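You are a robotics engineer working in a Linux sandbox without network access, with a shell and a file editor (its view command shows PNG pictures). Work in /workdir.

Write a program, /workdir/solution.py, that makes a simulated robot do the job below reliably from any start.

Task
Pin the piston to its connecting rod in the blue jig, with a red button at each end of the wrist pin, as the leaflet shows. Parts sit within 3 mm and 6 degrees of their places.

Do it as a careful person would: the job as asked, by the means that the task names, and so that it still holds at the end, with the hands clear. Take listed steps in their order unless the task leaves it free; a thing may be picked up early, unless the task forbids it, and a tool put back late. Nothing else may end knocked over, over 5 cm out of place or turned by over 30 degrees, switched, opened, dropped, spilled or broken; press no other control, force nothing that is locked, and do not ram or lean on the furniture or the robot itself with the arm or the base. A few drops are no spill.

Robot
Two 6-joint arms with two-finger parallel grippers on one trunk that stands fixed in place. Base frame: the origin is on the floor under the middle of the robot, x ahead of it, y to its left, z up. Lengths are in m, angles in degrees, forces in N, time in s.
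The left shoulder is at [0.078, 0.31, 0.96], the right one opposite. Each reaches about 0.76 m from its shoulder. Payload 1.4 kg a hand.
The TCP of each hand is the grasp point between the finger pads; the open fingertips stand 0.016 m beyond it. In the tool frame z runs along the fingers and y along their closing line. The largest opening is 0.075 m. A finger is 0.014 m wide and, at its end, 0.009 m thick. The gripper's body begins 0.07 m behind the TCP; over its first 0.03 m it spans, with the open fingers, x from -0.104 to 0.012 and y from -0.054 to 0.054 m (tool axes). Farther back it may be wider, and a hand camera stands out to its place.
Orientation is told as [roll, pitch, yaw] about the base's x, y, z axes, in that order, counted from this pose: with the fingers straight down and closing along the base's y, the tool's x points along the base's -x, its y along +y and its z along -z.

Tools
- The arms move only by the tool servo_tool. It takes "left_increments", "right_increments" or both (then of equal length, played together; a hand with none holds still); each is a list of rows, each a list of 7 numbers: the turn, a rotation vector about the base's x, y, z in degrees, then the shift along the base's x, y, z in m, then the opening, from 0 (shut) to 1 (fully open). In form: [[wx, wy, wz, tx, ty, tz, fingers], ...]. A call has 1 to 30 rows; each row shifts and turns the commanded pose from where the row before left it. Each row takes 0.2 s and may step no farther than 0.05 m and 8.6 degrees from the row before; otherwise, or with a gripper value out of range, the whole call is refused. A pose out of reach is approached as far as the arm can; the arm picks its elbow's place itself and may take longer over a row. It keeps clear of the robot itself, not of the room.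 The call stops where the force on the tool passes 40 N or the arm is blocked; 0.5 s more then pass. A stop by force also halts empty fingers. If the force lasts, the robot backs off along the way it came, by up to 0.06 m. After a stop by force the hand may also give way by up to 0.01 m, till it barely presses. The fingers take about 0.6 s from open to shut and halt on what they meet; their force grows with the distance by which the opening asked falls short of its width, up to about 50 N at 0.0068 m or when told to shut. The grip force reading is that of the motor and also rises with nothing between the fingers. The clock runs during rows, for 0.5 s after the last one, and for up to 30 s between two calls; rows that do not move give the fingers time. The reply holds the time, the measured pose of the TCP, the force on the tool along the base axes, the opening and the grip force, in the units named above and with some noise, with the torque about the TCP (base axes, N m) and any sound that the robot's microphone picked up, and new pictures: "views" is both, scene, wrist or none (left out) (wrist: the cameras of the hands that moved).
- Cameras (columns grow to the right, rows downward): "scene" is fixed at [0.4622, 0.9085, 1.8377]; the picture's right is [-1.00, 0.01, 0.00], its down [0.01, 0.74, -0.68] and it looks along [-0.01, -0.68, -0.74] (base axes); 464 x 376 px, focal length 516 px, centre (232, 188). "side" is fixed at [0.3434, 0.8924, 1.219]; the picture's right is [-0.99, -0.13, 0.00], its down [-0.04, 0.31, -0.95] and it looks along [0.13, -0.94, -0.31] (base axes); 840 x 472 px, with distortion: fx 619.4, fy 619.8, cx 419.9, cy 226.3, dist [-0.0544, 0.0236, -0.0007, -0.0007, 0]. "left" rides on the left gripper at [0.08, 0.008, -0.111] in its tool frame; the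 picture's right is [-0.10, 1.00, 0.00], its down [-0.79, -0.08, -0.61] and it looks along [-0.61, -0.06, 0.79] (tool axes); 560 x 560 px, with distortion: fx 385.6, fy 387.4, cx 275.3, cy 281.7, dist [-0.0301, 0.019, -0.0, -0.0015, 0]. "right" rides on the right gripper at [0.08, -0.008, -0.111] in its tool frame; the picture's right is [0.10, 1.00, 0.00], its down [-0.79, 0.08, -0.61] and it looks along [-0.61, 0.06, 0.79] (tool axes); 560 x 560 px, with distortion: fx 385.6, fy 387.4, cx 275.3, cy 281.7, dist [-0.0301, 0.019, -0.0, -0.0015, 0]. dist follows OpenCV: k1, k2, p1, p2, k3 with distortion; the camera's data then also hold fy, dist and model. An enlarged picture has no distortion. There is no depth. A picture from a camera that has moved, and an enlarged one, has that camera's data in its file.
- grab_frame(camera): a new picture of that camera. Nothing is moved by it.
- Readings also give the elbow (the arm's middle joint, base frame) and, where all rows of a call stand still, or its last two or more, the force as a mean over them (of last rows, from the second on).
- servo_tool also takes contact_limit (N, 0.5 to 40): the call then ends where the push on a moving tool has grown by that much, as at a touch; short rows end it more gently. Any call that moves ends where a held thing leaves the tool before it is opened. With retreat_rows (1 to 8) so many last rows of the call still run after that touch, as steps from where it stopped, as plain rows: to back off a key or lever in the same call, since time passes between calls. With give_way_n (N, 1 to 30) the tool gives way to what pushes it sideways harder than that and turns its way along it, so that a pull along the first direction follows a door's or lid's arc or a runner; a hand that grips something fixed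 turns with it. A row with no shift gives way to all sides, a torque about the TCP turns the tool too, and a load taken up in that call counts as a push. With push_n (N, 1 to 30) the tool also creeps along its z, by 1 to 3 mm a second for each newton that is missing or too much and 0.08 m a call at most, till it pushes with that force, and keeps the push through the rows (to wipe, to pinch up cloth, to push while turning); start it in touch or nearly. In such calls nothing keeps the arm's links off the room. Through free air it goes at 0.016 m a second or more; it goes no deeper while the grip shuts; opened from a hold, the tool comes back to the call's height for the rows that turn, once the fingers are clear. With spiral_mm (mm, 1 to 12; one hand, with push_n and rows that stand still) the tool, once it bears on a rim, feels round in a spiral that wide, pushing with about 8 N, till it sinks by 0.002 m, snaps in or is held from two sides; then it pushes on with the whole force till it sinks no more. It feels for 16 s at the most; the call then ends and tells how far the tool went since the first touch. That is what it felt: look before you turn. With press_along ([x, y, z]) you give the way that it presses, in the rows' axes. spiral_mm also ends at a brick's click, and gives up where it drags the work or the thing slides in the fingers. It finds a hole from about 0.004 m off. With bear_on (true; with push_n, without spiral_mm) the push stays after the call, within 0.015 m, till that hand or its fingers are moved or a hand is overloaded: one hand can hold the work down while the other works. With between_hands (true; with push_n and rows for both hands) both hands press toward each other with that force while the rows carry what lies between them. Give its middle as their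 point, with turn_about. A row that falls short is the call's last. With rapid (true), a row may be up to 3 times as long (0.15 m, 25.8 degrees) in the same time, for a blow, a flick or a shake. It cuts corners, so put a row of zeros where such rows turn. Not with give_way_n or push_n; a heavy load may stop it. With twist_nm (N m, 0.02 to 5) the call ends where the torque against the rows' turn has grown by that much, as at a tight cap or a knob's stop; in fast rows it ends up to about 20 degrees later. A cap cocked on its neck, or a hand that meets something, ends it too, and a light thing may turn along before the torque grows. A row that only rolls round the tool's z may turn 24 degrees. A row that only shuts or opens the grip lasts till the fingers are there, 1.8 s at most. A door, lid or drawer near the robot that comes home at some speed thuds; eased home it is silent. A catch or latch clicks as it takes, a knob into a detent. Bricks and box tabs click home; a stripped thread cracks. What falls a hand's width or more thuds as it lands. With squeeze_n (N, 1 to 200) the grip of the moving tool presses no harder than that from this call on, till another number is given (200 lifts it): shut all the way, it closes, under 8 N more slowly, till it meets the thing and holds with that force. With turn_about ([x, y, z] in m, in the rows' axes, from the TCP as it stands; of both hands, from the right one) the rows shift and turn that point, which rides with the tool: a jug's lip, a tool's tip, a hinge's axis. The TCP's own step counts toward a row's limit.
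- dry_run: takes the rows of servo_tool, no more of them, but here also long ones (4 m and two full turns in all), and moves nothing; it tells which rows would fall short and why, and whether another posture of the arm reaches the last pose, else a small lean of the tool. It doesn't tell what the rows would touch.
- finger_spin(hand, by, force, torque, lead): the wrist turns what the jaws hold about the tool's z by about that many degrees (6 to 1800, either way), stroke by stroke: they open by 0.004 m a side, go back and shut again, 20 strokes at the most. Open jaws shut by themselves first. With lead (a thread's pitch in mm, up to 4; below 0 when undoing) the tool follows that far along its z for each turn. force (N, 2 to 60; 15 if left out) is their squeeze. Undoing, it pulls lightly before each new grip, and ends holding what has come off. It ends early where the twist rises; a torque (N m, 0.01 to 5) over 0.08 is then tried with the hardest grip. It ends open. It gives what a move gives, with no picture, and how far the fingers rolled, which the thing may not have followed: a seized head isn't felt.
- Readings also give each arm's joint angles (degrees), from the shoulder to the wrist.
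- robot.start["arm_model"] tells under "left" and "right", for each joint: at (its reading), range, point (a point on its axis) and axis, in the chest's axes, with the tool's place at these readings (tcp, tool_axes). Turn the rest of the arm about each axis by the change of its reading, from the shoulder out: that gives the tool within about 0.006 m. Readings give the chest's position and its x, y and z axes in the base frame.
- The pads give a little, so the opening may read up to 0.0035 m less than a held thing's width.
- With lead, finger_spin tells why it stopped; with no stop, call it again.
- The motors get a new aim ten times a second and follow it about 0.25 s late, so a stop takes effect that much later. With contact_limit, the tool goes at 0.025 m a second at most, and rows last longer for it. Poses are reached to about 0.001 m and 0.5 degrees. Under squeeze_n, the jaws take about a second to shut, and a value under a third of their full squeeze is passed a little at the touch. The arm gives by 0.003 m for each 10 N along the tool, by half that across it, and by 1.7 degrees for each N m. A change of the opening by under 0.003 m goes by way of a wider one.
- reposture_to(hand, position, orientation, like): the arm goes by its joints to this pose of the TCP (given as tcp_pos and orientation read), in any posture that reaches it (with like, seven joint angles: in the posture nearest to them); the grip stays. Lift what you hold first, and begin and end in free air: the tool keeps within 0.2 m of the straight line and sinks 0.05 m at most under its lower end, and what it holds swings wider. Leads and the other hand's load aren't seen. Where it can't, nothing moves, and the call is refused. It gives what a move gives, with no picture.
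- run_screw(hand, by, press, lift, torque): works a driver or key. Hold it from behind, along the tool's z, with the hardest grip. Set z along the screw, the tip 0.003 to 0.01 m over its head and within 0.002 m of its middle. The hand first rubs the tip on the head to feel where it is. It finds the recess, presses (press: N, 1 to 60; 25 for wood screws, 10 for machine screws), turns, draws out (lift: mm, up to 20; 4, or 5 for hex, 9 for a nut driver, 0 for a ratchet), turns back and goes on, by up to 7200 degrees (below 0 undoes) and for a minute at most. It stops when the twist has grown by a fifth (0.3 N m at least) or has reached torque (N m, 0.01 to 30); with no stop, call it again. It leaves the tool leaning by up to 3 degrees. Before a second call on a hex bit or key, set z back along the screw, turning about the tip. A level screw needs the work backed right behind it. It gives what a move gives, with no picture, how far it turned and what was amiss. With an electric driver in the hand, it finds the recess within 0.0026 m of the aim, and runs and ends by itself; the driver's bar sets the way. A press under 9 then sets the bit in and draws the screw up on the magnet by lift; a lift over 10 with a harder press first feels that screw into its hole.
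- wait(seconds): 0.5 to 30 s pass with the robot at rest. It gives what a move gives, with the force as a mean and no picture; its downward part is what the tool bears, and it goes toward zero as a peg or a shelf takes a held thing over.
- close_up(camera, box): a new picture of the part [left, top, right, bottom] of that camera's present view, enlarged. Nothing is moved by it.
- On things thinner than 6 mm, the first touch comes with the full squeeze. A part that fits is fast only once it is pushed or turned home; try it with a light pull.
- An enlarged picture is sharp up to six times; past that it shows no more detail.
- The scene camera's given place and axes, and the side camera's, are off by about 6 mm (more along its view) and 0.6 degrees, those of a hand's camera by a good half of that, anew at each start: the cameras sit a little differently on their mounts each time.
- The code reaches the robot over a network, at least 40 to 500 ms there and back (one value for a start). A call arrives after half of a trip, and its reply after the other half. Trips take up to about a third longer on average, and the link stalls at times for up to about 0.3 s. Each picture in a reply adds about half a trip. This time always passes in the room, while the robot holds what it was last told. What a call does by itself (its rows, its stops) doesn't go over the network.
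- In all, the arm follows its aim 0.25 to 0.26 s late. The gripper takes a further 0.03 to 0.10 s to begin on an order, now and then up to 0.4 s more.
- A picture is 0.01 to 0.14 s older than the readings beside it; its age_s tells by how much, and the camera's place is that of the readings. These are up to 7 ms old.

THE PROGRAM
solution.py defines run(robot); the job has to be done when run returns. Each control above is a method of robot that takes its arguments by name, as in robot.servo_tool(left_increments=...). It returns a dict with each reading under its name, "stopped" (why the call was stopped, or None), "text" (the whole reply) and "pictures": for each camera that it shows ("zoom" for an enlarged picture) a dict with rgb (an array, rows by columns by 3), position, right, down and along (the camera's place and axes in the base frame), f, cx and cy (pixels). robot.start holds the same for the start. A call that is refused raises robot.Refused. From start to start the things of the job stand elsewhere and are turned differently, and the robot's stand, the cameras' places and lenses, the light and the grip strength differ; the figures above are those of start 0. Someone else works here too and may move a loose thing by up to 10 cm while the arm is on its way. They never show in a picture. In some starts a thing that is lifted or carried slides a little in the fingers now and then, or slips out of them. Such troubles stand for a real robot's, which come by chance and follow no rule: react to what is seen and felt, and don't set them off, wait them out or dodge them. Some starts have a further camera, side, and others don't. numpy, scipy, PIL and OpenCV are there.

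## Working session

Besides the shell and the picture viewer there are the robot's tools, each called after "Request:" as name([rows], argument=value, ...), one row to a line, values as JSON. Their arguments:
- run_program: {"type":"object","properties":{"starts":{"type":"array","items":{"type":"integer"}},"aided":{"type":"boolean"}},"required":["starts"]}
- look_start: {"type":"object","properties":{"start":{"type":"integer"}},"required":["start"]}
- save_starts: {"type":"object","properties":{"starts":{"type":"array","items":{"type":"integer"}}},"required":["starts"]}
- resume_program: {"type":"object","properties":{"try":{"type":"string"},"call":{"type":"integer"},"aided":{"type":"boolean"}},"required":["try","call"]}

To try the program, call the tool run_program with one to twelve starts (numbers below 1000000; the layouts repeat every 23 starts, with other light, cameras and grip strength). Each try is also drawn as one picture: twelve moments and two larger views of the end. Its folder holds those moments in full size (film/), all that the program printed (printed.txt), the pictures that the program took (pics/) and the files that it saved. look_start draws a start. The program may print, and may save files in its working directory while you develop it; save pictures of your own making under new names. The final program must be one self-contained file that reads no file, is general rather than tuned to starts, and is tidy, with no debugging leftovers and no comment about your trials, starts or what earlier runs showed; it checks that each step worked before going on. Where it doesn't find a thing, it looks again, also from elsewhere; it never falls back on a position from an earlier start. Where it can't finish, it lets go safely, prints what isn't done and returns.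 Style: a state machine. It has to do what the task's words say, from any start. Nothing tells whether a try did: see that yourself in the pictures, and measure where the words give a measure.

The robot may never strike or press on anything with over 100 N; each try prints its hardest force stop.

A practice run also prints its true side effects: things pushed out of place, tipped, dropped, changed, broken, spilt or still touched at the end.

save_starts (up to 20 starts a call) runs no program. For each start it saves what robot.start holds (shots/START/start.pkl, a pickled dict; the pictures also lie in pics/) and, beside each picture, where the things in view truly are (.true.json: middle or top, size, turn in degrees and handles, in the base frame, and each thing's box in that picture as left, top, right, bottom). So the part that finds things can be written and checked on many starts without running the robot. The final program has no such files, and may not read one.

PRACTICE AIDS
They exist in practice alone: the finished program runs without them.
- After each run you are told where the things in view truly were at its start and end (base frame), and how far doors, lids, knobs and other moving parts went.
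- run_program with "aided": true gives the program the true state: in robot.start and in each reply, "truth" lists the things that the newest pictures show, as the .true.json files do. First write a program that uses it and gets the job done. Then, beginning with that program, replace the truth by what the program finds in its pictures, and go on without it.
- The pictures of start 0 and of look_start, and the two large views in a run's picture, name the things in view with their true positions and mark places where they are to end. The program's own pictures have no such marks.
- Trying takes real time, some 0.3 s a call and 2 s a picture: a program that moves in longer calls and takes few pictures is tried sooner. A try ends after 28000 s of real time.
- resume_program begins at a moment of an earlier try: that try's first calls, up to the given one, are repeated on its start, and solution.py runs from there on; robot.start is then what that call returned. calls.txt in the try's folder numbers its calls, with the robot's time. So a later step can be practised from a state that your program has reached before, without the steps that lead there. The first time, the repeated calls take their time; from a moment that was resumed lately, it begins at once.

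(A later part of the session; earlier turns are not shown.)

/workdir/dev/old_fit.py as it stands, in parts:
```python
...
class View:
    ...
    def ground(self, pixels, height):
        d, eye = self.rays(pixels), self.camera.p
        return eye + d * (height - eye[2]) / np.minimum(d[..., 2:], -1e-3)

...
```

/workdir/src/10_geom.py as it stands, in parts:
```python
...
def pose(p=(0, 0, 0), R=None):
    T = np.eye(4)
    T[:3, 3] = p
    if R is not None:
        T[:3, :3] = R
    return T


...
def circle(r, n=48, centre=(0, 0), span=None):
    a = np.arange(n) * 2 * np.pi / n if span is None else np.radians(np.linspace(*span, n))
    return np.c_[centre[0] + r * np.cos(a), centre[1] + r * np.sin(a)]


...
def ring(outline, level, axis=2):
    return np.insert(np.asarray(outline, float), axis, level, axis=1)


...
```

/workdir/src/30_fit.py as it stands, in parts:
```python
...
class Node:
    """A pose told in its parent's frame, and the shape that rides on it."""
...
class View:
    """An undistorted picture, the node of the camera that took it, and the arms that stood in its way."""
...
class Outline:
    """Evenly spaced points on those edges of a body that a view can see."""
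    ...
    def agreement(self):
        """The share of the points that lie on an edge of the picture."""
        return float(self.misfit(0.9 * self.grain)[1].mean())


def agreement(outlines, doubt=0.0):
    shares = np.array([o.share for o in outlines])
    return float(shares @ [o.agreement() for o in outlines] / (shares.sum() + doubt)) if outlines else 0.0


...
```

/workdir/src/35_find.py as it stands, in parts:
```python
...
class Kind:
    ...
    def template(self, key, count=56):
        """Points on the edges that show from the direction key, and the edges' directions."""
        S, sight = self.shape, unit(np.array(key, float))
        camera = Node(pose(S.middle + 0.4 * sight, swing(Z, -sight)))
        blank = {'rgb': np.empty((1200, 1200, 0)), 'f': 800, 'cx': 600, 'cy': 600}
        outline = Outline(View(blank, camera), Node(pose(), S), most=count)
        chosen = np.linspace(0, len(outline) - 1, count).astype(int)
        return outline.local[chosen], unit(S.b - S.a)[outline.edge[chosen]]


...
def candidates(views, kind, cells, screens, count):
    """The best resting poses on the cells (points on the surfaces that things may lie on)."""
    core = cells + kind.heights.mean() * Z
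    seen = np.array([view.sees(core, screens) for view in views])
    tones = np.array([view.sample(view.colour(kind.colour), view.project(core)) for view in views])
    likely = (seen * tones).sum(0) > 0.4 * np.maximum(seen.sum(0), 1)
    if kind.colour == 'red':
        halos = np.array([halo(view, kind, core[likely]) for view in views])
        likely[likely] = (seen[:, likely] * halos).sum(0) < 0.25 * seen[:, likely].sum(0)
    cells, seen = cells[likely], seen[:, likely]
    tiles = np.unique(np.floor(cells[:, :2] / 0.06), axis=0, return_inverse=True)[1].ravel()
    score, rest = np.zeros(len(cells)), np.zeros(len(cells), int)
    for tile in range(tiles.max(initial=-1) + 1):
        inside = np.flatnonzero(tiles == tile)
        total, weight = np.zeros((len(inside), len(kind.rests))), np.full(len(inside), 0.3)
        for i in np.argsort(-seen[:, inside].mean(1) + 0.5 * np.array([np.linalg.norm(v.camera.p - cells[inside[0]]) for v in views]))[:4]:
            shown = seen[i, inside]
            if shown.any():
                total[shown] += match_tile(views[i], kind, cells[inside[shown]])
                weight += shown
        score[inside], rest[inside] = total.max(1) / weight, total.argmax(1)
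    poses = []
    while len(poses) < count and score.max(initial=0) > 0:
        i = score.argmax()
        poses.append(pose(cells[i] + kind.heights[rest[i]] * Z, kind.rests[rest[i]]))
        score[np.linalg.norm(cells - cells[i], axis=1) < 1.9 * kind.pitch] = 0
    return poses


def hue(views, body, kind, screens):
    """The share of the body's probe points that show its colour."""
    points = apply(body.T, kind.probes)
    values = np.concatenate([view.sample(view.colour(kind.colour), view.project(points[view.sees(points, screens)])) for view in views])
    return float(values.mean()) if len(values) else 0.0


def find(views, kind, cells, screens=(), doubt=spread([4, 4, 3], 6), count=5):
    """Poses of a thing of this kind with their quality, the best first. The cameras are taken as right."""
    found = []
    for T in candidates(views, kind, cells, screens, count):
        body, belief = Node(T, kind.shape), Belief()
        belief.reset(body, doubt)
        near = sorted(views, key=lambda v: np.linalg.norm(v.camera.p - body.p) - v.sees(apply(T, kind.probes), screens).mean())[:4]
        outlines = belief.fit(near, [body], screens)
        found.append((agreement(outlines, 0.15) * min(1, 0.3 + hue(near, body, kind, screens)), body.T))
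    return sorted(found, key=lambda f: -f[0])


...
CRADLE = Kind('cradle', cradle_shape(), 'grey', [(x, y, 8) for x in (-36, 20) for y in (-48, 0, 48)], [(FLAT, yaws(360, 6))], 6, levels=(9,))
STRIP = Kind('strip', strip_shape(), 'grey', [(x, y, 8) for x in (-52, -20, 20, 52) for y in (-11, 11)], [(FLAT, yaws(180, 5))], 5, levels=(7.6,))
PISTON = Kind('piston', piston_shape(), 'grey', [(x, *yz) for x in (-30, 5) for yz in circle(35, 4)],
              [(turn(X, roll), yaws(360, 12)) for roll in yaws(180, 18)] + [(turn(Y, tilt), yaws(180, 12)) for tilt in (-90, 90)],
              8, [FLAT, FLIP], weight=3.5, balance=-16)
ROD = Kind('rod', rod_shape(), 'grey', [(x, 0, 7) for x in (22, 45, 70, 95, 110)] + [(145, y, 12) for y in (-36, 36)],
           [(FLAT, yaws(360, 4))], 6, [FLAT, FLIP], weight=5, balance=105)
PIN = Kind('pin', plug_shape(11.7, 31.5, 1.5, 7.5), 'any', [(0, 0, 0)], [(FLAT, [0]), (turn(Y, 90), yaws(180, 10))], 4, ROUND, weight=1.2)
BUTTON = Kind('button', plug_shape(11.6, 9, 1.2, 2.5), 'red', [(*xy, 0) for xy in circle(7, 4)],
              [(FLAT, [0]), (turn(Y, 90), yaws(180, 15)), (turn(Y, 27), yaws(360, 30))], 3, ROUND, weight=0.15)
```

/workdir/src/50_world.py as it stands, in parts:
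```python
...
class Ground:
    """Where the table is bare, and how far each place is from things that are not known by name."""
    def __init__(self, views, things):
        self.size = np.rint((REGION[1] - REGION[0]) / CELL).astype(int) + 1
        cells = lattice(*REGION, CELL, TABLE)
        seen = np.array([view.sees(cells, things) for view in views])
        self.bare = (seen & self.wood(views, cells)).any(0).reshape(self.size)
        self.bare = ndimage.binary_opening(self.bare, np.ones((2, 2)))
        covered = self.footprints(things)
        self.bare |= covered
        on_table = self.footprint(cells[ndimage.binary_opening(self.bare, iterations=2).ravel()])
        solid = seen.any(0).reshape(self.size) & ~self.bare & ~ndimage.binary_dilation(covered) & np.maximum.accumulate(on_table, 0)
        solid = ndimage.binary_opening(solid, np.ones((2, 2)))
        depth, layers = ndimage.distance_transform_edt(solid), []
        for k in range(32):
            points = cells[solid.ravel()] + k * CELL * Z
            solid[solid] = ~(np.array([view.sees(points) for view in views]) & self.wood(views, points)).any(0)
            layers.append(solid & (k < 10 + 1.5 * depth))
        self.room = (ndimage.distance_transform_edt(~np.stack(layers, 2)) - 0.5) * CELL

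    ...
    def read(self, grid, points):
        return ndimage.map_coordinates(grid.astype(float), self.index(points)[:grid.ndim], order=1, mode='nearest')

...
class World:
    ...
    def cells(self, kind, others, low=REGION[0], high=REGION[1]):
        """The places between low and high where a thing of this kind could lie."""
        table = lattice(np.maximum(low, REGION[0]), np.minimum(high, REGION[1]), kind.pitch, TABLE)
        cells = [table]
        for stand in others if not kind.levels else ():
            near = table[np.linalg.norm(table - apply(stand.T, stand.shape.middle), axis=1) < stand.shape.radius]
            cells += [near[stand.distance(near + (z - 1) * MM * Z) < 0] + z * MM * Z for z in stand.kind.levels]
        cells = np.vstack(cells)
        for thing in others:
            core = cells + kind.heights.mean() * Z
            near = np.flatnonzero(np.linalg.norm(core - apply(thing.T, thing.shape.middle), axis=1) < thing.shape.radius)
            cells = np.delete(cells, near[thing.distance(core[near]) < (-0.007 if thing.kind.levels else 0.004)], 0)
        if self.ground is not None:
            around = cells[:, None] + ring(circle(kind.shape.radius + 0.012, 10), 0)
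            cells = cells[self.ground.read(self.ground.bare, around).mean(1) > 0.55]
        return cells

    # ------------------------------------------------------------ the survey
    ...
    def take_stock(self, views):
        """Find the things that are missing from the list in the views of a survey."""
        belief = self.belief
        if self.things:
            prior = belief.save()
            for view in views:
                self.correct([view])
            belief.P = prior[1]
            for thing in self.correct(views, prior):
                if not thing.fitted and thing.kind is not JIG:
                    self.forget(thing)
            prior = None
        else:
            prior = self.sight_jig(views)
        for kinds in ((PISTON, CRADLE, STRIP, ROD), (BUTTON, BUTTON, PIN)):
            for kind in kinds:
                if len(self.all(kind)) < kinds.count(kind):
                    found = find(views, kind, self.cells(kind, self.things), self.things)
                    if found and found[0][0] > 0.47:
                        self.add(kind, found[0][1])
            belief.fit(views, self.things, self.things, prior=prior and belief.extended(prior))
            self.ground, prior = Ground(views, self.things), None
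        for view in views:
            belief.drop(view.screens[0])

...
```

View /workdir/pics/a.png

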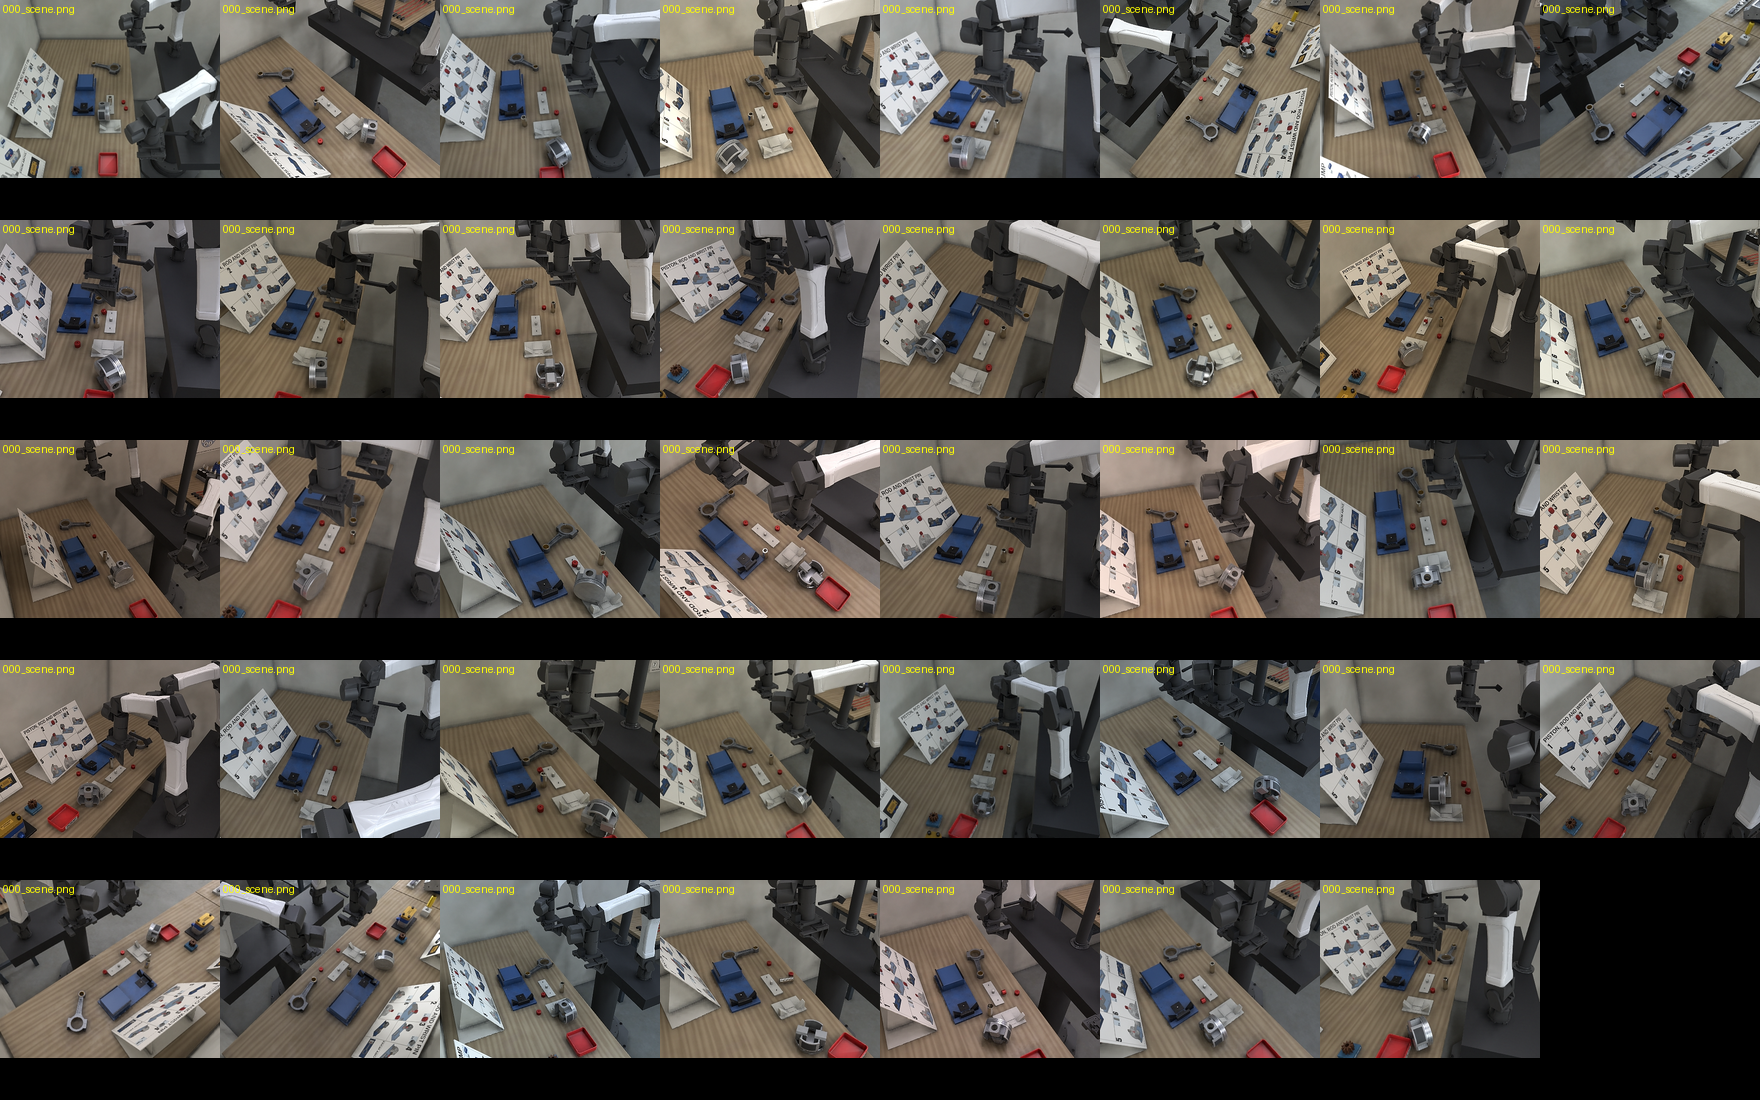

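View /workdir/pics/det_94.png

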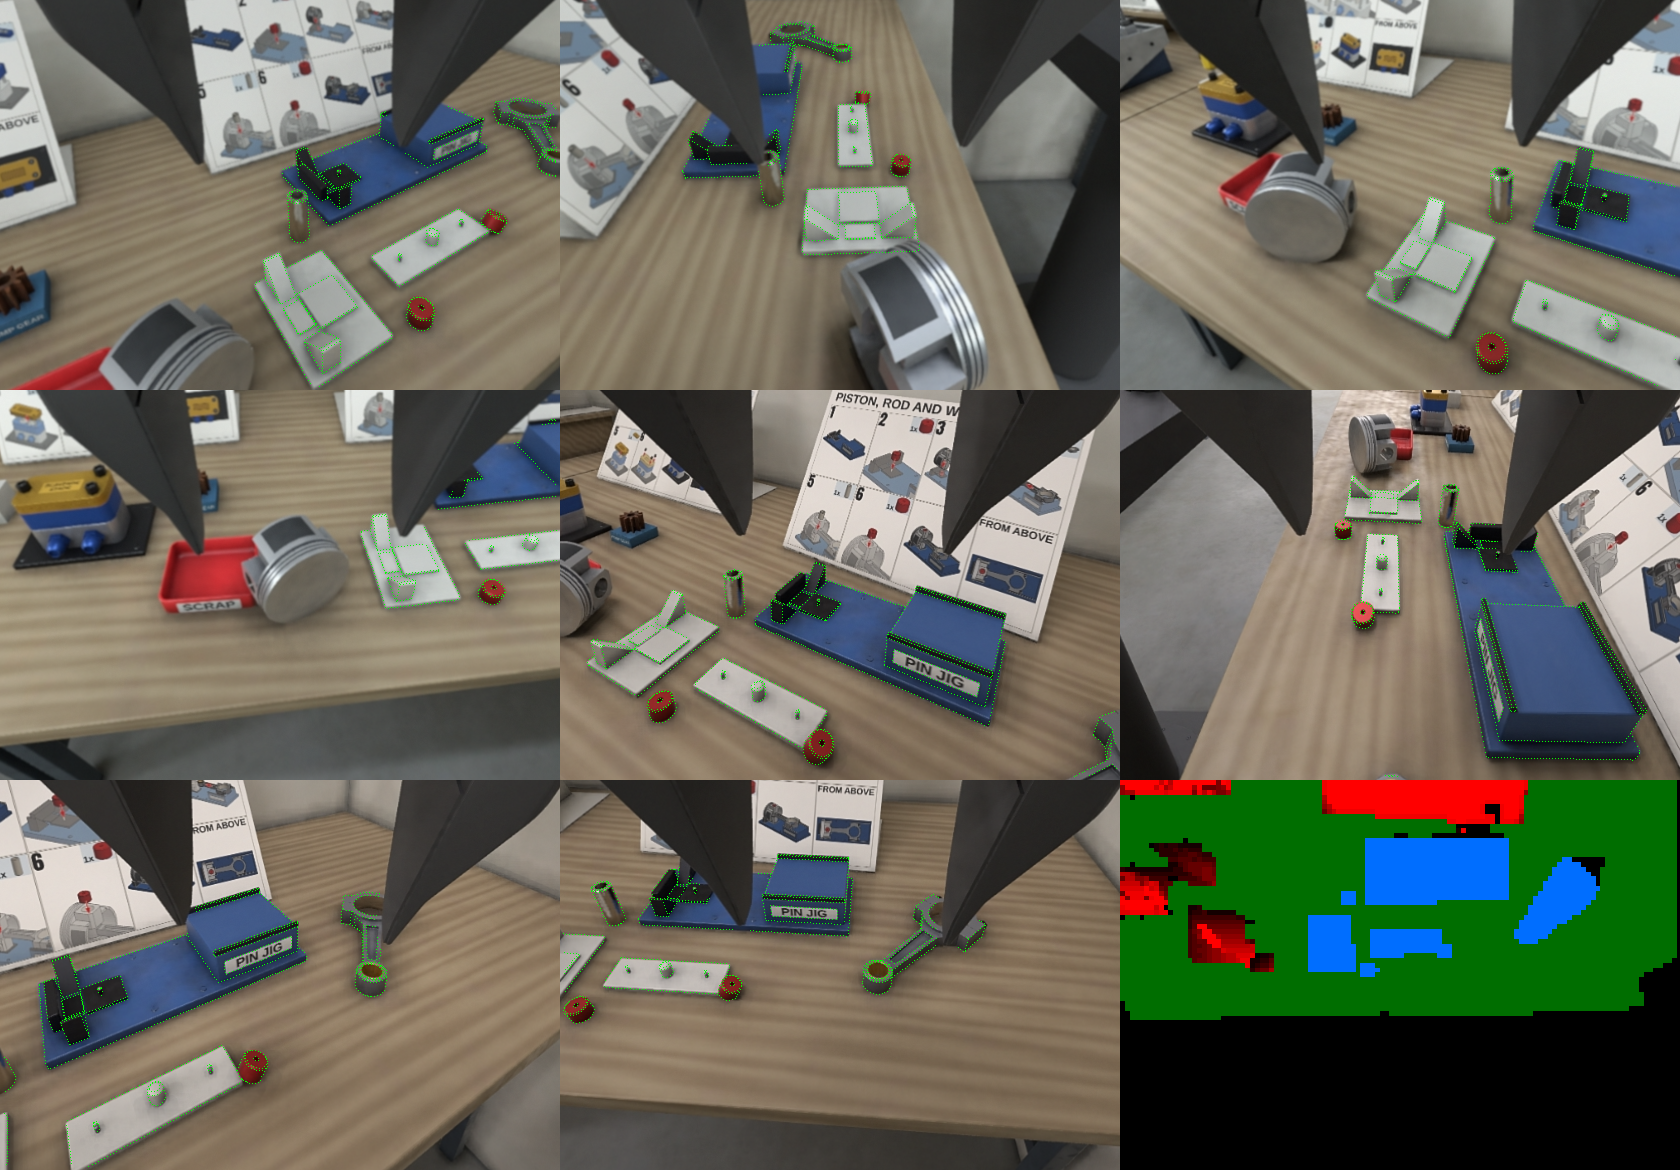

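```bash
cd /workdir && python3 - <<'EOF'
p='/workdir/src/35_find.py'; s=open(p).read()
s=s.replace('''        outline = Outline(View(blank, camera), Node(pose(), S), most=count)
        chosen = np.linspace(0, len(outline) - 1, count).astype(int)
''','''        outline = Outline(View(blank, camera), Node(pose(), S), most=3 * count)
        chosen, room = [], np.full(len(outline), np.inf)
        for _ in range(count):
            chosen.append(np.argmax(np.minimum(room, 999) * np.where(S.drawn[outline.edge], 0.7, 1)))
            room = np.minimum(room, np.linalg.norm(outline.pixels - outline.pixels[chosen[-1]], axis=1))
''')
s=s.replace("> 0.4 * np.maximum(seen.sum(0), 1)","> 0.3 * np.maximum(seen.sum(0), 1)")
s=s.replace("np.full(len(inside), 0.3)","np.full(len(inside), 0.6)")
s=s.replace('''        found.append((agreement(outlines, 0.15) * min(1, 0.3 + hue(near, body, kind, screens)), body.T))''','''        found.append((agreement(outlines, 0.2) * min(1, 0.5 + hue(near, body, kind, screens)), body.T))''')
open(p,'w').write(s)
p='/workdir/src/50_world.py'; s=open(p).read()
s=s.replace('''        for kinds in ((PISTON, CRADLE, STRIP, ROD), (BUTTON, BUTTON, PIN)):
''','''        for kinds in ((PISTON, CRADLE, STRIP, ROD), (BUTTON, BUTTON, PIN)):
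            self.ground = Ground(views, self.things)
''').replace('''            self.ground, prior = Ground(views, self.things), None
''','''            prior = None
        self.ground = Ground(views, self.things)
''')
s=s.replace('''        if self.ground is not None:
            around = cells[:, None] + ring(circle(kind.shape.radius + 0.012, 10), 0)
            cells = cells[self.ground.read(self.ground.bare, around).mean(1) > 0.55]
        return cells
''','''        around = cells[:, None] + ring(circle(min(kind.shape.radius, 0.06) + 0.012, 10), 0)
        return cells[(self.ground.read(self.ground.bare, around).mean(1) > 0.45) & (self.ground.read(self.ground.open, cells) > 0.5)]
''')
s=s.replace('''        solid = ndimage.binary_opening(solid, np.ones((2, 2)))
''','''        solid = ndimage.binary_opening(solid, np.ones((2, 2)))
        self.open = on_table & ~np.maximum.accumulate(~np.maximum.accumulate(self.bare[::-1], 0)[::-1], 0)
''').replace("on_table & ~np.maximum.accumulate(~np.maximum.accumulate(self.bare[::-1], 0)[::-1], 0)","on_table & np.maximum.accumulate(self.bare[::-1], 0)[::-1]")
open(p,'w').write(s)
EOF
export OMP_NUM_THREADS=1; (timeout 500 python3 dev/u10.py 0 > /tmp/o0 2>&1 & timeout 500 python3 dev/u10.py 1 > /tmp/o1 2>&1; wait); cat /tmp/o0 /tmp/o1
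```

```text
92 74s | jig 0.76 | pis 0.71 -5,4,-2 | cra 0.69 | str 0.64 | rod 0.77 -2,5,-3 | but 0.76 -4,4,-3 | but 0.78 -4,4,-3 | pin 0.63 151,403,-28
94 71s | jig 0.79 | pis 0.72 -4,7,-2 | cra 0.70 | str 0.75 | rod 0.72 7,8,-2 | but 0.78 2,7,-3 | but 0.78 0,6,-3 | pin 0.68 -2,8,-1
96 65s | jig 0.79 | pis 0.70 -13,-3,-2 | cra 0.71 | str 0.77 | rod 0.75 -17,-3,-3 | but 0.78 -14,-3,-1 | but 0.79 -14,-3,-2 | pin 0.69 -14,-2,-2
98 69s | jig 0.78 | pis 0.73 3,-2,-1 | cra 0.71 | str 0.76 | rod 0.72 1,-1,-2 | but 0.79 3,-0,-2 | but 0.73 2,-1,-1
100 60s | jig 0.78 | pis 0.73 9,-0,-2 | cra 0.74 | str 0.75 | rod 0.73 3,0,-2 | but 0.79 7,-2,-1 | but 0.77 5,-0,-1 | pin 0.73 6,-0,-0
102 73s | jig 0.78 | pis 0.69 -0,-4,-2 | cra 0.71 | str 0.76 | rod 0.74 -0,-5,-3 | but 0.78 -0,-3,-2 | but 0.80 0,-4,-2 | pin 0.62 253,493,-21
93 73s | jig 0.79 | pis 0.73 2,-1,-2 | cra 0.73 | str 0.76 | rod 0.77 -5,-1,-3 | but 0.79 -0,-3,-0 | but 0.78 -2,0,-3 | pin 0.71 -1,-1,-1
95 64s | jig 0.78 | pis 0.75 -2,3,-0 | cra 0.72 | str 0.77 | rod 0.77 -5,5,-3 | but 0.79 -3,5,-2 | but 0.79 -2,5,-2 | pin 0.72 -3,4,-1
97 61s | jig 0.79 | pis 0.65 -12,3,-1 | cra 0.72 | str 0.76 | rod 0.76 0,5,-2 | but 0.77 -3,4,-2 | but 0.80 -5,2,-3 | pin 0.70 264,6,-7
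99 66s | jig 0.78 | pis 0.71 -8,4,-1 | cra 0.74 | str 0.78 | rod 0.75 -4,3,-3 | but 0.81 -6,4,-2 | but 0.62 -6,4,-2 | pin 0.72 -6,4,-2
101 76s | jig 0.78 | pis 0.71 6,0,-2 | cra 0.70 | str 0.75 | rod 0.73 9,-1,-3 | but 0.79 8,1,-2 | but 0.78 7,-0,-3 | pin 0.72 8,0,-3
103 62s | jig 0.78 | cra 0.71 | str 0.77 | rod 0.77 -12,1,-2 | but 0.78 -11,-2,-2 | but 0.76 -8,-1,-2 | pin 0.59 249,380,-24
```

```bash
cd /workdir; ls; ls src dev; wc -l src/*.py; ls runs | head -50
```

```text
dev
pics
runs
shots
solution.py
src
start0
dev:
base.py
big_100.pkl
big_101.pkl
big_102.pkl
big_103.pkl
big_92.pkl
big_93.pkl
big_94.pkl
big_95.pkl
big_96.pkl
big_97.pkl
big_98.pkl
big_99.pkl
cal_100.pkl
cal_101.pkl
cal_102.pkl
cal_103.pkl
cal_92.pkl
cal_93.pkl
cal_94.pkl
cal_95.pkl
cal_96.pkl
cal_97.pkl
cal_98.pkl
cal_99.pkl
calib.pkl
det_92.pkl
det_93.pkl
det_94.pkl
dims.json
e1.py
e10.py
e11.py
e12.py
e2.py
e3.py
e4.py
e5.py
e6.py
e7.py
e8.py
e9.py
fd.py
hands.pkl
items_button.pkl
items_jig.pkl
items_jig2.pkl
items_pin.pkl
items_piston.pkl
items_piston2.pkl
items_rod.pkl
kin.py
look.py
old_fit.py
plot.py
pm.py
sheet.py
start0_model.pkl
t1.py
t10.py
t11.py
t12.py
t13.py
t14.py
t15.py
t16.py
t17.py
t18.py
t19.py
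t2.py
t20.py
t21.py
t3.py
t4.py
t5.py
t6.py
t7.py
t8.py
t9.py
true_100.pkl
true_101.pkl
true_102.pkl
true_92.pkl
true_93.pkl
true_94.pkl
true_95.pkl
true_96.pkl
true_97.pkl
true_98.pkl
true_99.pkl
u1.py
u10.py
u11.py
u2.py
u3.py
u4.py
u5.py
u6.py
u7.py
u8.py
u9.py
v.py
vt.py
world_100.pkl
world_101.pkl
world_102.pkl
world_103.pkl
world_92.pkl
world_93.pkl
world_94.pkl
world_95.pkl
world_96.pkl
world_97.pkl
world_98.pkl
world_99.pkl

src:
10_geom.py
20_shapes.py
30_fit.py
35_find.py
40_kin.py
45_arm.py
50_world.py
  212 src/10_geom.py
   94 src/20_shapes.py
  351 src/30_fit.py
  130 src/35_find.py
   79 src/40_kin.py
  152 src/45_arm.py
  232 src/50_world.py
 1250 total
001_start0
004_start16
005_start16
006_start13
006_start2
006_start9
007_start11
007_start19
008_start7
009_start11
009_start34
010_start0
010_start7
011_start0
011_start7
012_start0
012_start7
013_start7
014_start100
015_start101
015_start102
015_start103
015_start92
015_start93
015_start94
015_start95
015_start96
015_start97
015_start98
015_start99
```

```bash
cd /workdir; cat src/10_geom.py src/20_shapes.py
```

```text
import copy
import functools
import itertools

import cv2
import numpy as np
from scipy import ndimage
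from scipy.spatial.transform import Rotation

MM = 1e-3
X, Y, Z = np.eye(3)


class Setback(Exception):
    """A step did not go as meant."""


# ---------------------------------------------------------------- poses

def unit(v):
    return v / np.maximum(np.linalg.norm(v, axis=-1, keepdims=True), 1e-12)


def turn(axis, degrees):
    return cv2.Rodrigues(unit(np.asarray(axis, float)) * np.radians(degrees))[0]


def rotvec(R):
    return Rotation.from_matrix(R).as_rotvec()


def square_up(R):
    u, _, vt = np.linalg.svd(R)
    return u @ vt


def pose(p=(0, 0, 0), R=None):
    T = np.eye(4)
    T[:3, 3] = p
    if R is not None:
        T[:3, :3] = R
    return T


def inv(T):
    return pose(-T[:3, :3].T @ T[:3, 3], T[:3, :3].T)


def apply(T, points):
    return np.asarray(points) @ T[:3, :3].T + T[:3, 3]


def moved(T, step):
    """T shifted by step[:3] and turned by step[3:] about its own origin."""
    step = np.r_[step, np.zeros(6 - len(step))]
    return pose(T[:3, 3] + step[:3], cv2.Rodrigues(step[3:])[0] @ T[:3, :3])


def gap(A, B):
    """The step that takes pose A to pose B."""
    return np.r_[B[:3, 3] - A[:3, 3], rotvec(B[:3, :3] @ A[:3, :3].T)]


def swing(a, b):
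    """The smallest rotation that takes direction a to direction b."""
    axis = np.cross(a, b)
    if np.linalg.norm(axis) < 1e-9:
        return np.eye(3) if a @ b > 0 else turn(np.cross(a, [0.6, 0.48, 0.64]), 180)
    return turn(axis, np.degrees(np.arctan2(np.linalg.norm(axis), a @ b)))


def angle(a, b):
    return np.degrees(np.arccos(np.clip(unit(a) @ unit(b), -1, 1)))


def heading(v):
    return np.degrees(np.arctan2(v[1], v[0]))


def wrap(degrees, period=360):
    return (degrees + period / 2) % period - period / 2


def spread(shift_mm, turn_degrees):
    """A covariance of a pose from its standard deviations."""
    return np.diag(np.r_[np.ones(3) * shift_mm * MM, np.radians(np.ones(3) * turn_degrees)] ** 2)


# ---------------------------------------------------------------- shapes

def circle(r, n=48, centre=(0, 0), span=None):
    a = np.arange(n) * 2 * np.pi / n if span is None else np.radians(np.linspace(*span, n))
    return np.c_[centre[0] + r * np.cos(a), centre[1] + r * np.sin(a)]


def rectangle(x0, x1, y0, y1, r=0.0):
    if r == 0:
        return np.array([[x1, y1], [x0, y1], [x0, y0], [x1, y0]], float)
    corners = rectangle(x0 + r, x1 - r, y0 + r, y1 - r)
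    return np.vstack([circle(r, 4, c, (90 * i, 90 * i + 90)) for i, c in enumerate(corners)])


def ring(outline, level, axis=2):
    return np.insert(np.asarray(outline, float), axis, level, axis=1)


class Shape:
    """Edges for matching pictures and convex solids for hiding and clearance. Built in mm."""

    def __init__(self, skin=-0.3):
        self.skin = skin * MM
        self.edge_list, self.solid_list, self.corner_list = [], [], []

    def loft(self, rings, edges=True, solid=True):
        P = np.array(rings, float) * MM
        Q = np.roll(P, -1, 1)
        area = np.cross(P[0] - P[0].mean(0), Q[0] - P[0].mean(0)).sum(0)
        sign = np.sign(area @ (P[-1].mean(0) - P[0].mean(0)))
        sides = unit(sign * np.cross(Q[1:] - P[:-1], P[1:] - Q[:-1]))
        cap = np.broadcast_to(unit(sign * area), (1, *P.shape[1:]))
        N = np.concatenate([-cap, sides, cap])
        if edges:
            for group in ((P, Q, N[:-1], N[1:]), (P[:-1], P[1:], np.roll(sides, 1, 1), sides)):
                self.edge_list.append(np.stack(group, -2).reshape(-1, 4, 3))
        if solid:
            normals = np.vstack([N[0, :1], N[-1, :1], sides.reshape(-1, 3)])
            self.solid_list.append(np.c_[normals, (P.reshape(-1, 3) @ normals.T).max(0)])
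            self.corner_list.append(P.reshape(-1, 3))
        return self

    def prism(self, outline, low, high, axis=2, **flags):
        return self.loft([ring(outline, low, axis), ring(outline, high, axis)], **flags)

    def box(self, x0, x1, y0, y1, z0, z1, r=0.0, **flags):
        if r == 0:
            return self.prism(rectangle(x0, x1, y0, y1), z0, z1, **flags)
        steps = [(r * (1 - np.sin(a)), r * (1 - np.cos(a))) for a in np.radians([5, 30, 60, 90])]
        levels = [(i, z0 + h) for i, h in steps] + [(i, z1 - h) for i, h in steps[::-1]]
        rings = [ring(rectangle(x0 + i, x1 - i, y0 + i, y1 - i, r - i), z) for i, z in levels]
        i = 0.45 * r
        return self.loft(rings, solid=False).box(x0 + i, x1 - i, y0 + i, y1 - i, z0 + i, z1 - i, edges=False)

    def lathe(self, profile, centre=(0, 0), axis=2, n=48, **flags):
        return self.loft([ring(circle(r, n, centre), h, axis) for r, h in profile], **flags)

    def line(self, points, normals, closed=True):
        """An outline drawn on a face."""
        P = np.array(points, float) * MM
        N = np.broadcast_to(normals, P.shape)
        E = np.stack([P, np.roll(P, -1, 0), N, 0 * N], 1)
        self.edge_list.append(E if closed else E[:-1])
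        return self

    def done(self):
        E = np.concatenate(self.edge_list)
        self.a, self.b, self.n1, self.n2 = E.transpose(1, 0, 2)
        self.drawn = ~self.n2.any(1)
        self.crease = (self.n1 * self.n2).sum(1) < np.cos(np.radians(33))
        self.planes = np.vstack(self.solid_list)
        self.firsts = np.cumsum([0] + [len(s) for s in self.solid_list[:-1]])
        self.corners = np.vstack(self.corner_list)
        self.middle = (self.corners.min(0) + self.corners.max(0)) / 2
        self.radius = np.linalg.norm(self.corners - self.middle, axis=1).max()
        return self

    def facing(self, eye):
        """The edges that would show from the eye if nothing stood before them."""
        sight = unit(eye - (self.a + self.b) / 2)
        front1, front2 = (self.n1 * sight).sum(1), (self.n2 * sight).sum(1)
        return np.flatnonzero(np.where(self.drawn, front1 > 0.15, ((front1 > 0) != (front2 > 0)) | self.crease & (front1 > 0)))

    def distance(self, points):
        """A lower bound of the distance to the solids; negative inside."""
        d = points @ self.planes[:, :3].T - self.planes[:, 3]
        return np.maximum.reduceat(d, self.firsts, 1).min(1)

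    def hides(self, points, eye, skin=0.15 * MM):
        """Whether the solids, shrunk by skin, stand between each point and the eye."""
        ray = eye - points
        along = np.clip(((self.middle - points) * ray).sum(1) / (ray * ray).sum(1), 0, 1)
        near = np.linalg.norm(points + along[:, None] * ray - self.middle, axis=1) < self.radius - min(skin, 0)
        hidden = np.zeros(len(points), bool)
        if near.any():
            planes = self.planes.astype(np.float32)
            a = points[near].astype(np.float32) @ planes[:, :3].T - (planes[:, 3] - np.float32(skin))
            b = (self.planes[:, :3] @ eye - self.planes[:, 3] + skin).astype(np.float32)
            with np.errstate(divide='ignore', invalid='ignore'):
                t = a / (a - b)
            enter = np.maximum.reduceat(np.where(a > 0, np.where(b > 0, 2, t), 0), self.firsts, 1)
            leave = np.minimum.reduceat(np.where((b > 0) & (a <= 0), t, 1), self.firsts, 1)
            hidden[near] = (enter < leave).any(1)
        return hidden


class Balls:
    """A rough shape made of balls (x, y, z, radius; in m)."""

    skin = 0.0

    def __init__(self, balls):
        self.centres, self.radii = balls[:, :3], balls[:, 3]
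        self.middle = self.centres.mean(0)
        self.radius = (np.linalg.norm(self.centres - self.middle, axis=1) + self.radii).max()

    def distance(self, points):
        return (np.linalg.norm(points[:, None] - self.centres, axis=2) - self.radii).min(1)

    def hides(self, points, eye, skin):
        ray, offset = points - eye, self.centres - eye
        square = (ray * ray).sum(1, keepdims=True)
        along = np.clip(ray @ offset.T / square, 0, 1)
        return ((offset ** 2).sum(1) - along * (2 * ray @ offset.T - along * square) < self.radii ** 2).any(1)


# ---------------------------------------------------------------- the things (mm)

def piston_shape():
    """Origin on the pin's bore; x from crown to skirt, z along the bore."""
    s = Shape().lathe([(50.2, -38.2), (51, -37.4), (51, -18.6)], axis=0, n=72)
    for x in (-33.6, -32.2, -29.1, -27.7, -24.9, -21.0):
        s.line(ring(circle(51, 72), x, 0), ring(circle(1, 72), 0, 0))
    boss = [(-18.6, -19.1), (13.3, -19.1), (19.2, -13.2), (19.2, 13.2), (13.3, 19.1), (-18.6, 19.1)]
    for g in (1, -1):
        s.prism(boss, g * 13.1, g * 49.8)
        s.line(ring(circle(12.2), g * 49.8), g * Z).line(ring(circle(12.2), g * 13.1), -g * Z)
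        outer, inner = (g * circle(r, 17, span=(-39.8, 39.8)) for r in (51, 46.4))
        s.prism(np.vstack([outer, inner[::-1]]), -18.6, 20.9, axis=0, solid=False)
        for k in range(0, 16, 4):
            s.prism([*outer[k:k + 5:2], 1.003 * inner[k + 4], 1.003 * inner[k]], -18.6, 20.9, axis=0, edges=False)
        arc = g * circle(51, 13, span=(-28, 28))
        patch = np.vstack([ring(arc, -14.1, 0), ring(arc[::-1], 17, 0)])
        s.line(patch, unit(patch * [0, 1, 1]))
        for h in (1, -1):
            s.box(-18.6, 12.8, h * 19.1, h * 40, g * 26.4, g * 30.9)
    return s.done()


def rod_shape():
    """Origin in the middle of the small end; x towards the big end, z along the bores."""
    s = Shape().lathe([(15.9, -12), (17.2, -10.7), (17.2, 10.7), (15.9, 12)])
    side = np.vstack([circle(37, 12, span=(0, 55)), [(21, 44), (-21, 44)], circle(37, 12, span=(125, 180))])
    s.prism(np.vstack([side[:-1], -side[:-1]]) + [145.4, 0], -12, 12, solid=False)
    s.lathe([(37, -12), (37, 12)], centre=(145.4, 0), n=24, edges=False).box(124.4, 166.4, -44, 44, -12, 12, edges=False)
    flank = np.array([(12, 9), (100.3, 12.8), (118, 24.9)])
    s.prism(np.vstack([flank, flank[::-1] * [1, -1]]), -7.3, 7.3, solid=False)
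    for part in (flank[:2], flank[1:]):
        s.prism(np.vstack([part, part[::-1] * [1, -1]]), -7.3, 7.3, edges=False)
    for g in (1, -1):
        for outline in (circle(12.2), circle(13.6), circle(28.1, 64, (145.4, 0))):
            s.line(ring(outline, g * 12), g * Z)
        s.line(ring([(26, -5.3), (98, -8.6), (98, 8.6), (26, 5.3)], g * 7.3), g * Z)
        s.lathe([(6, 166.4), (6, 174)], centre=(g * 36, 0), axis=0, n=6, edges=False)
    return s.done()


def plug_shape(radius, half, chamfer, hole):
    s = Shape().lathe([(radius - chamfer, -half), (radius, chamfer - half), (radius, half - chamfer), (radius - chamfer, half)])
    return s.line(ring(circle(hole), half), Z).line(ring(circle(hole), -half), -Z).done()


def add_seat(s, top):
    """The pads and V-blocks on which the piston lies."""
    s.box(-19.3, 23.6, -20.7, 20.7, top, top + 2.8).box(-38, -19.8, -14.9, 14.9, top, top + 1.5)
    for g in (1, -1):
        s.prism([(g * 21.2, top), (g * 53.4, top), (g * 53.4, top + 30.1), (g * 50.6, top + 30.1)], -37.6, -20.1, axis=0)
    return s


def jig_shape():
    """Origin under the peg; x towards the platform for the big end."""
    s = add_seat(Shape().box(-59.3, 233.4, -61.3, 61.3, 0, 12.2, 1.5), 12.2)
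    s.box(-49.5, -38.7, -29.5, 29.5, 12.2, 34.5, 1.5).box(117.6, 226.5, -51.4, 51.4, 12.2, 51.4, 1)
    for g in (1, -1):
        s.box(117.6, 226.5, g * 47.6, g * 51.3, 51.4, 57)
    s.lathe([(1.95, 15), (1.95, 23.1), (1.15, 23.9)], n=16)
    return s.line(ring(rectangle(127, 217.3, 21.5, 39.8), -51.4, 1), -Y).done()


def cradle_shape():
    return add_seat(Shape().box(-49.2, 34.4, -57.2, 57.2, 0, 7.6, 1.5), 7.6).done()


def strip_shape():
    s = Shape().box(-68.6, 68.6, -20.9, 20.9, 0, 7.6, 1.5).lathe([(6.5, 7.6), (6.5, 21), (4.2, 22.7)], n=24)
    for x in (-47.8, 47.8):
        s.lathe([(1.9, 7.6), (1.9, 15), (1, 16)], centre=(x, 0), n=12)
    return s.done()


FINGER = np.array([(15, -4.7, 7.1, -0.25, 2.65), (-11.4, -28.8, 7.2, 0.8, 7.3), (-28, -42.2, 7.3, 1.5, 14.2),
                   (-45, -72, 8, 2, 26), (-61, -94, 8, 2, 26)])  # z, from x, to x, inner and outer face


@functools.lru_cache(maxsize=32)
def hand_shape(width):
    """The gripper in its tool frame; only the outline of the fingers' ends is matched."""
    s, h = Shape(skin=-1.5), width / 2
    for g in (1, -1):
        rings = [ring(rectangle(x0, x1, g * (h + inner), g * (h + outer)), z) for z, x0, x1, inner, outer in FINGER]
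        s.loft(rings[:3], solid=False)
        for k in range(len(rings) - 1):
            s.loft(rings[k:k + 2], edges=False)
    s.edge_list = [E[E[:, :2, 2].max(1) > FINGER[2, 0] * MM + 1e-6] for E in s.edge_list]
    s.box(-98, 10, -h - 22, h + 22, -70, -55, edges=False).box(-104, 12, -54, 54, -100, -70, edges=False).done()
    s.crease[:] = False
    return s
```

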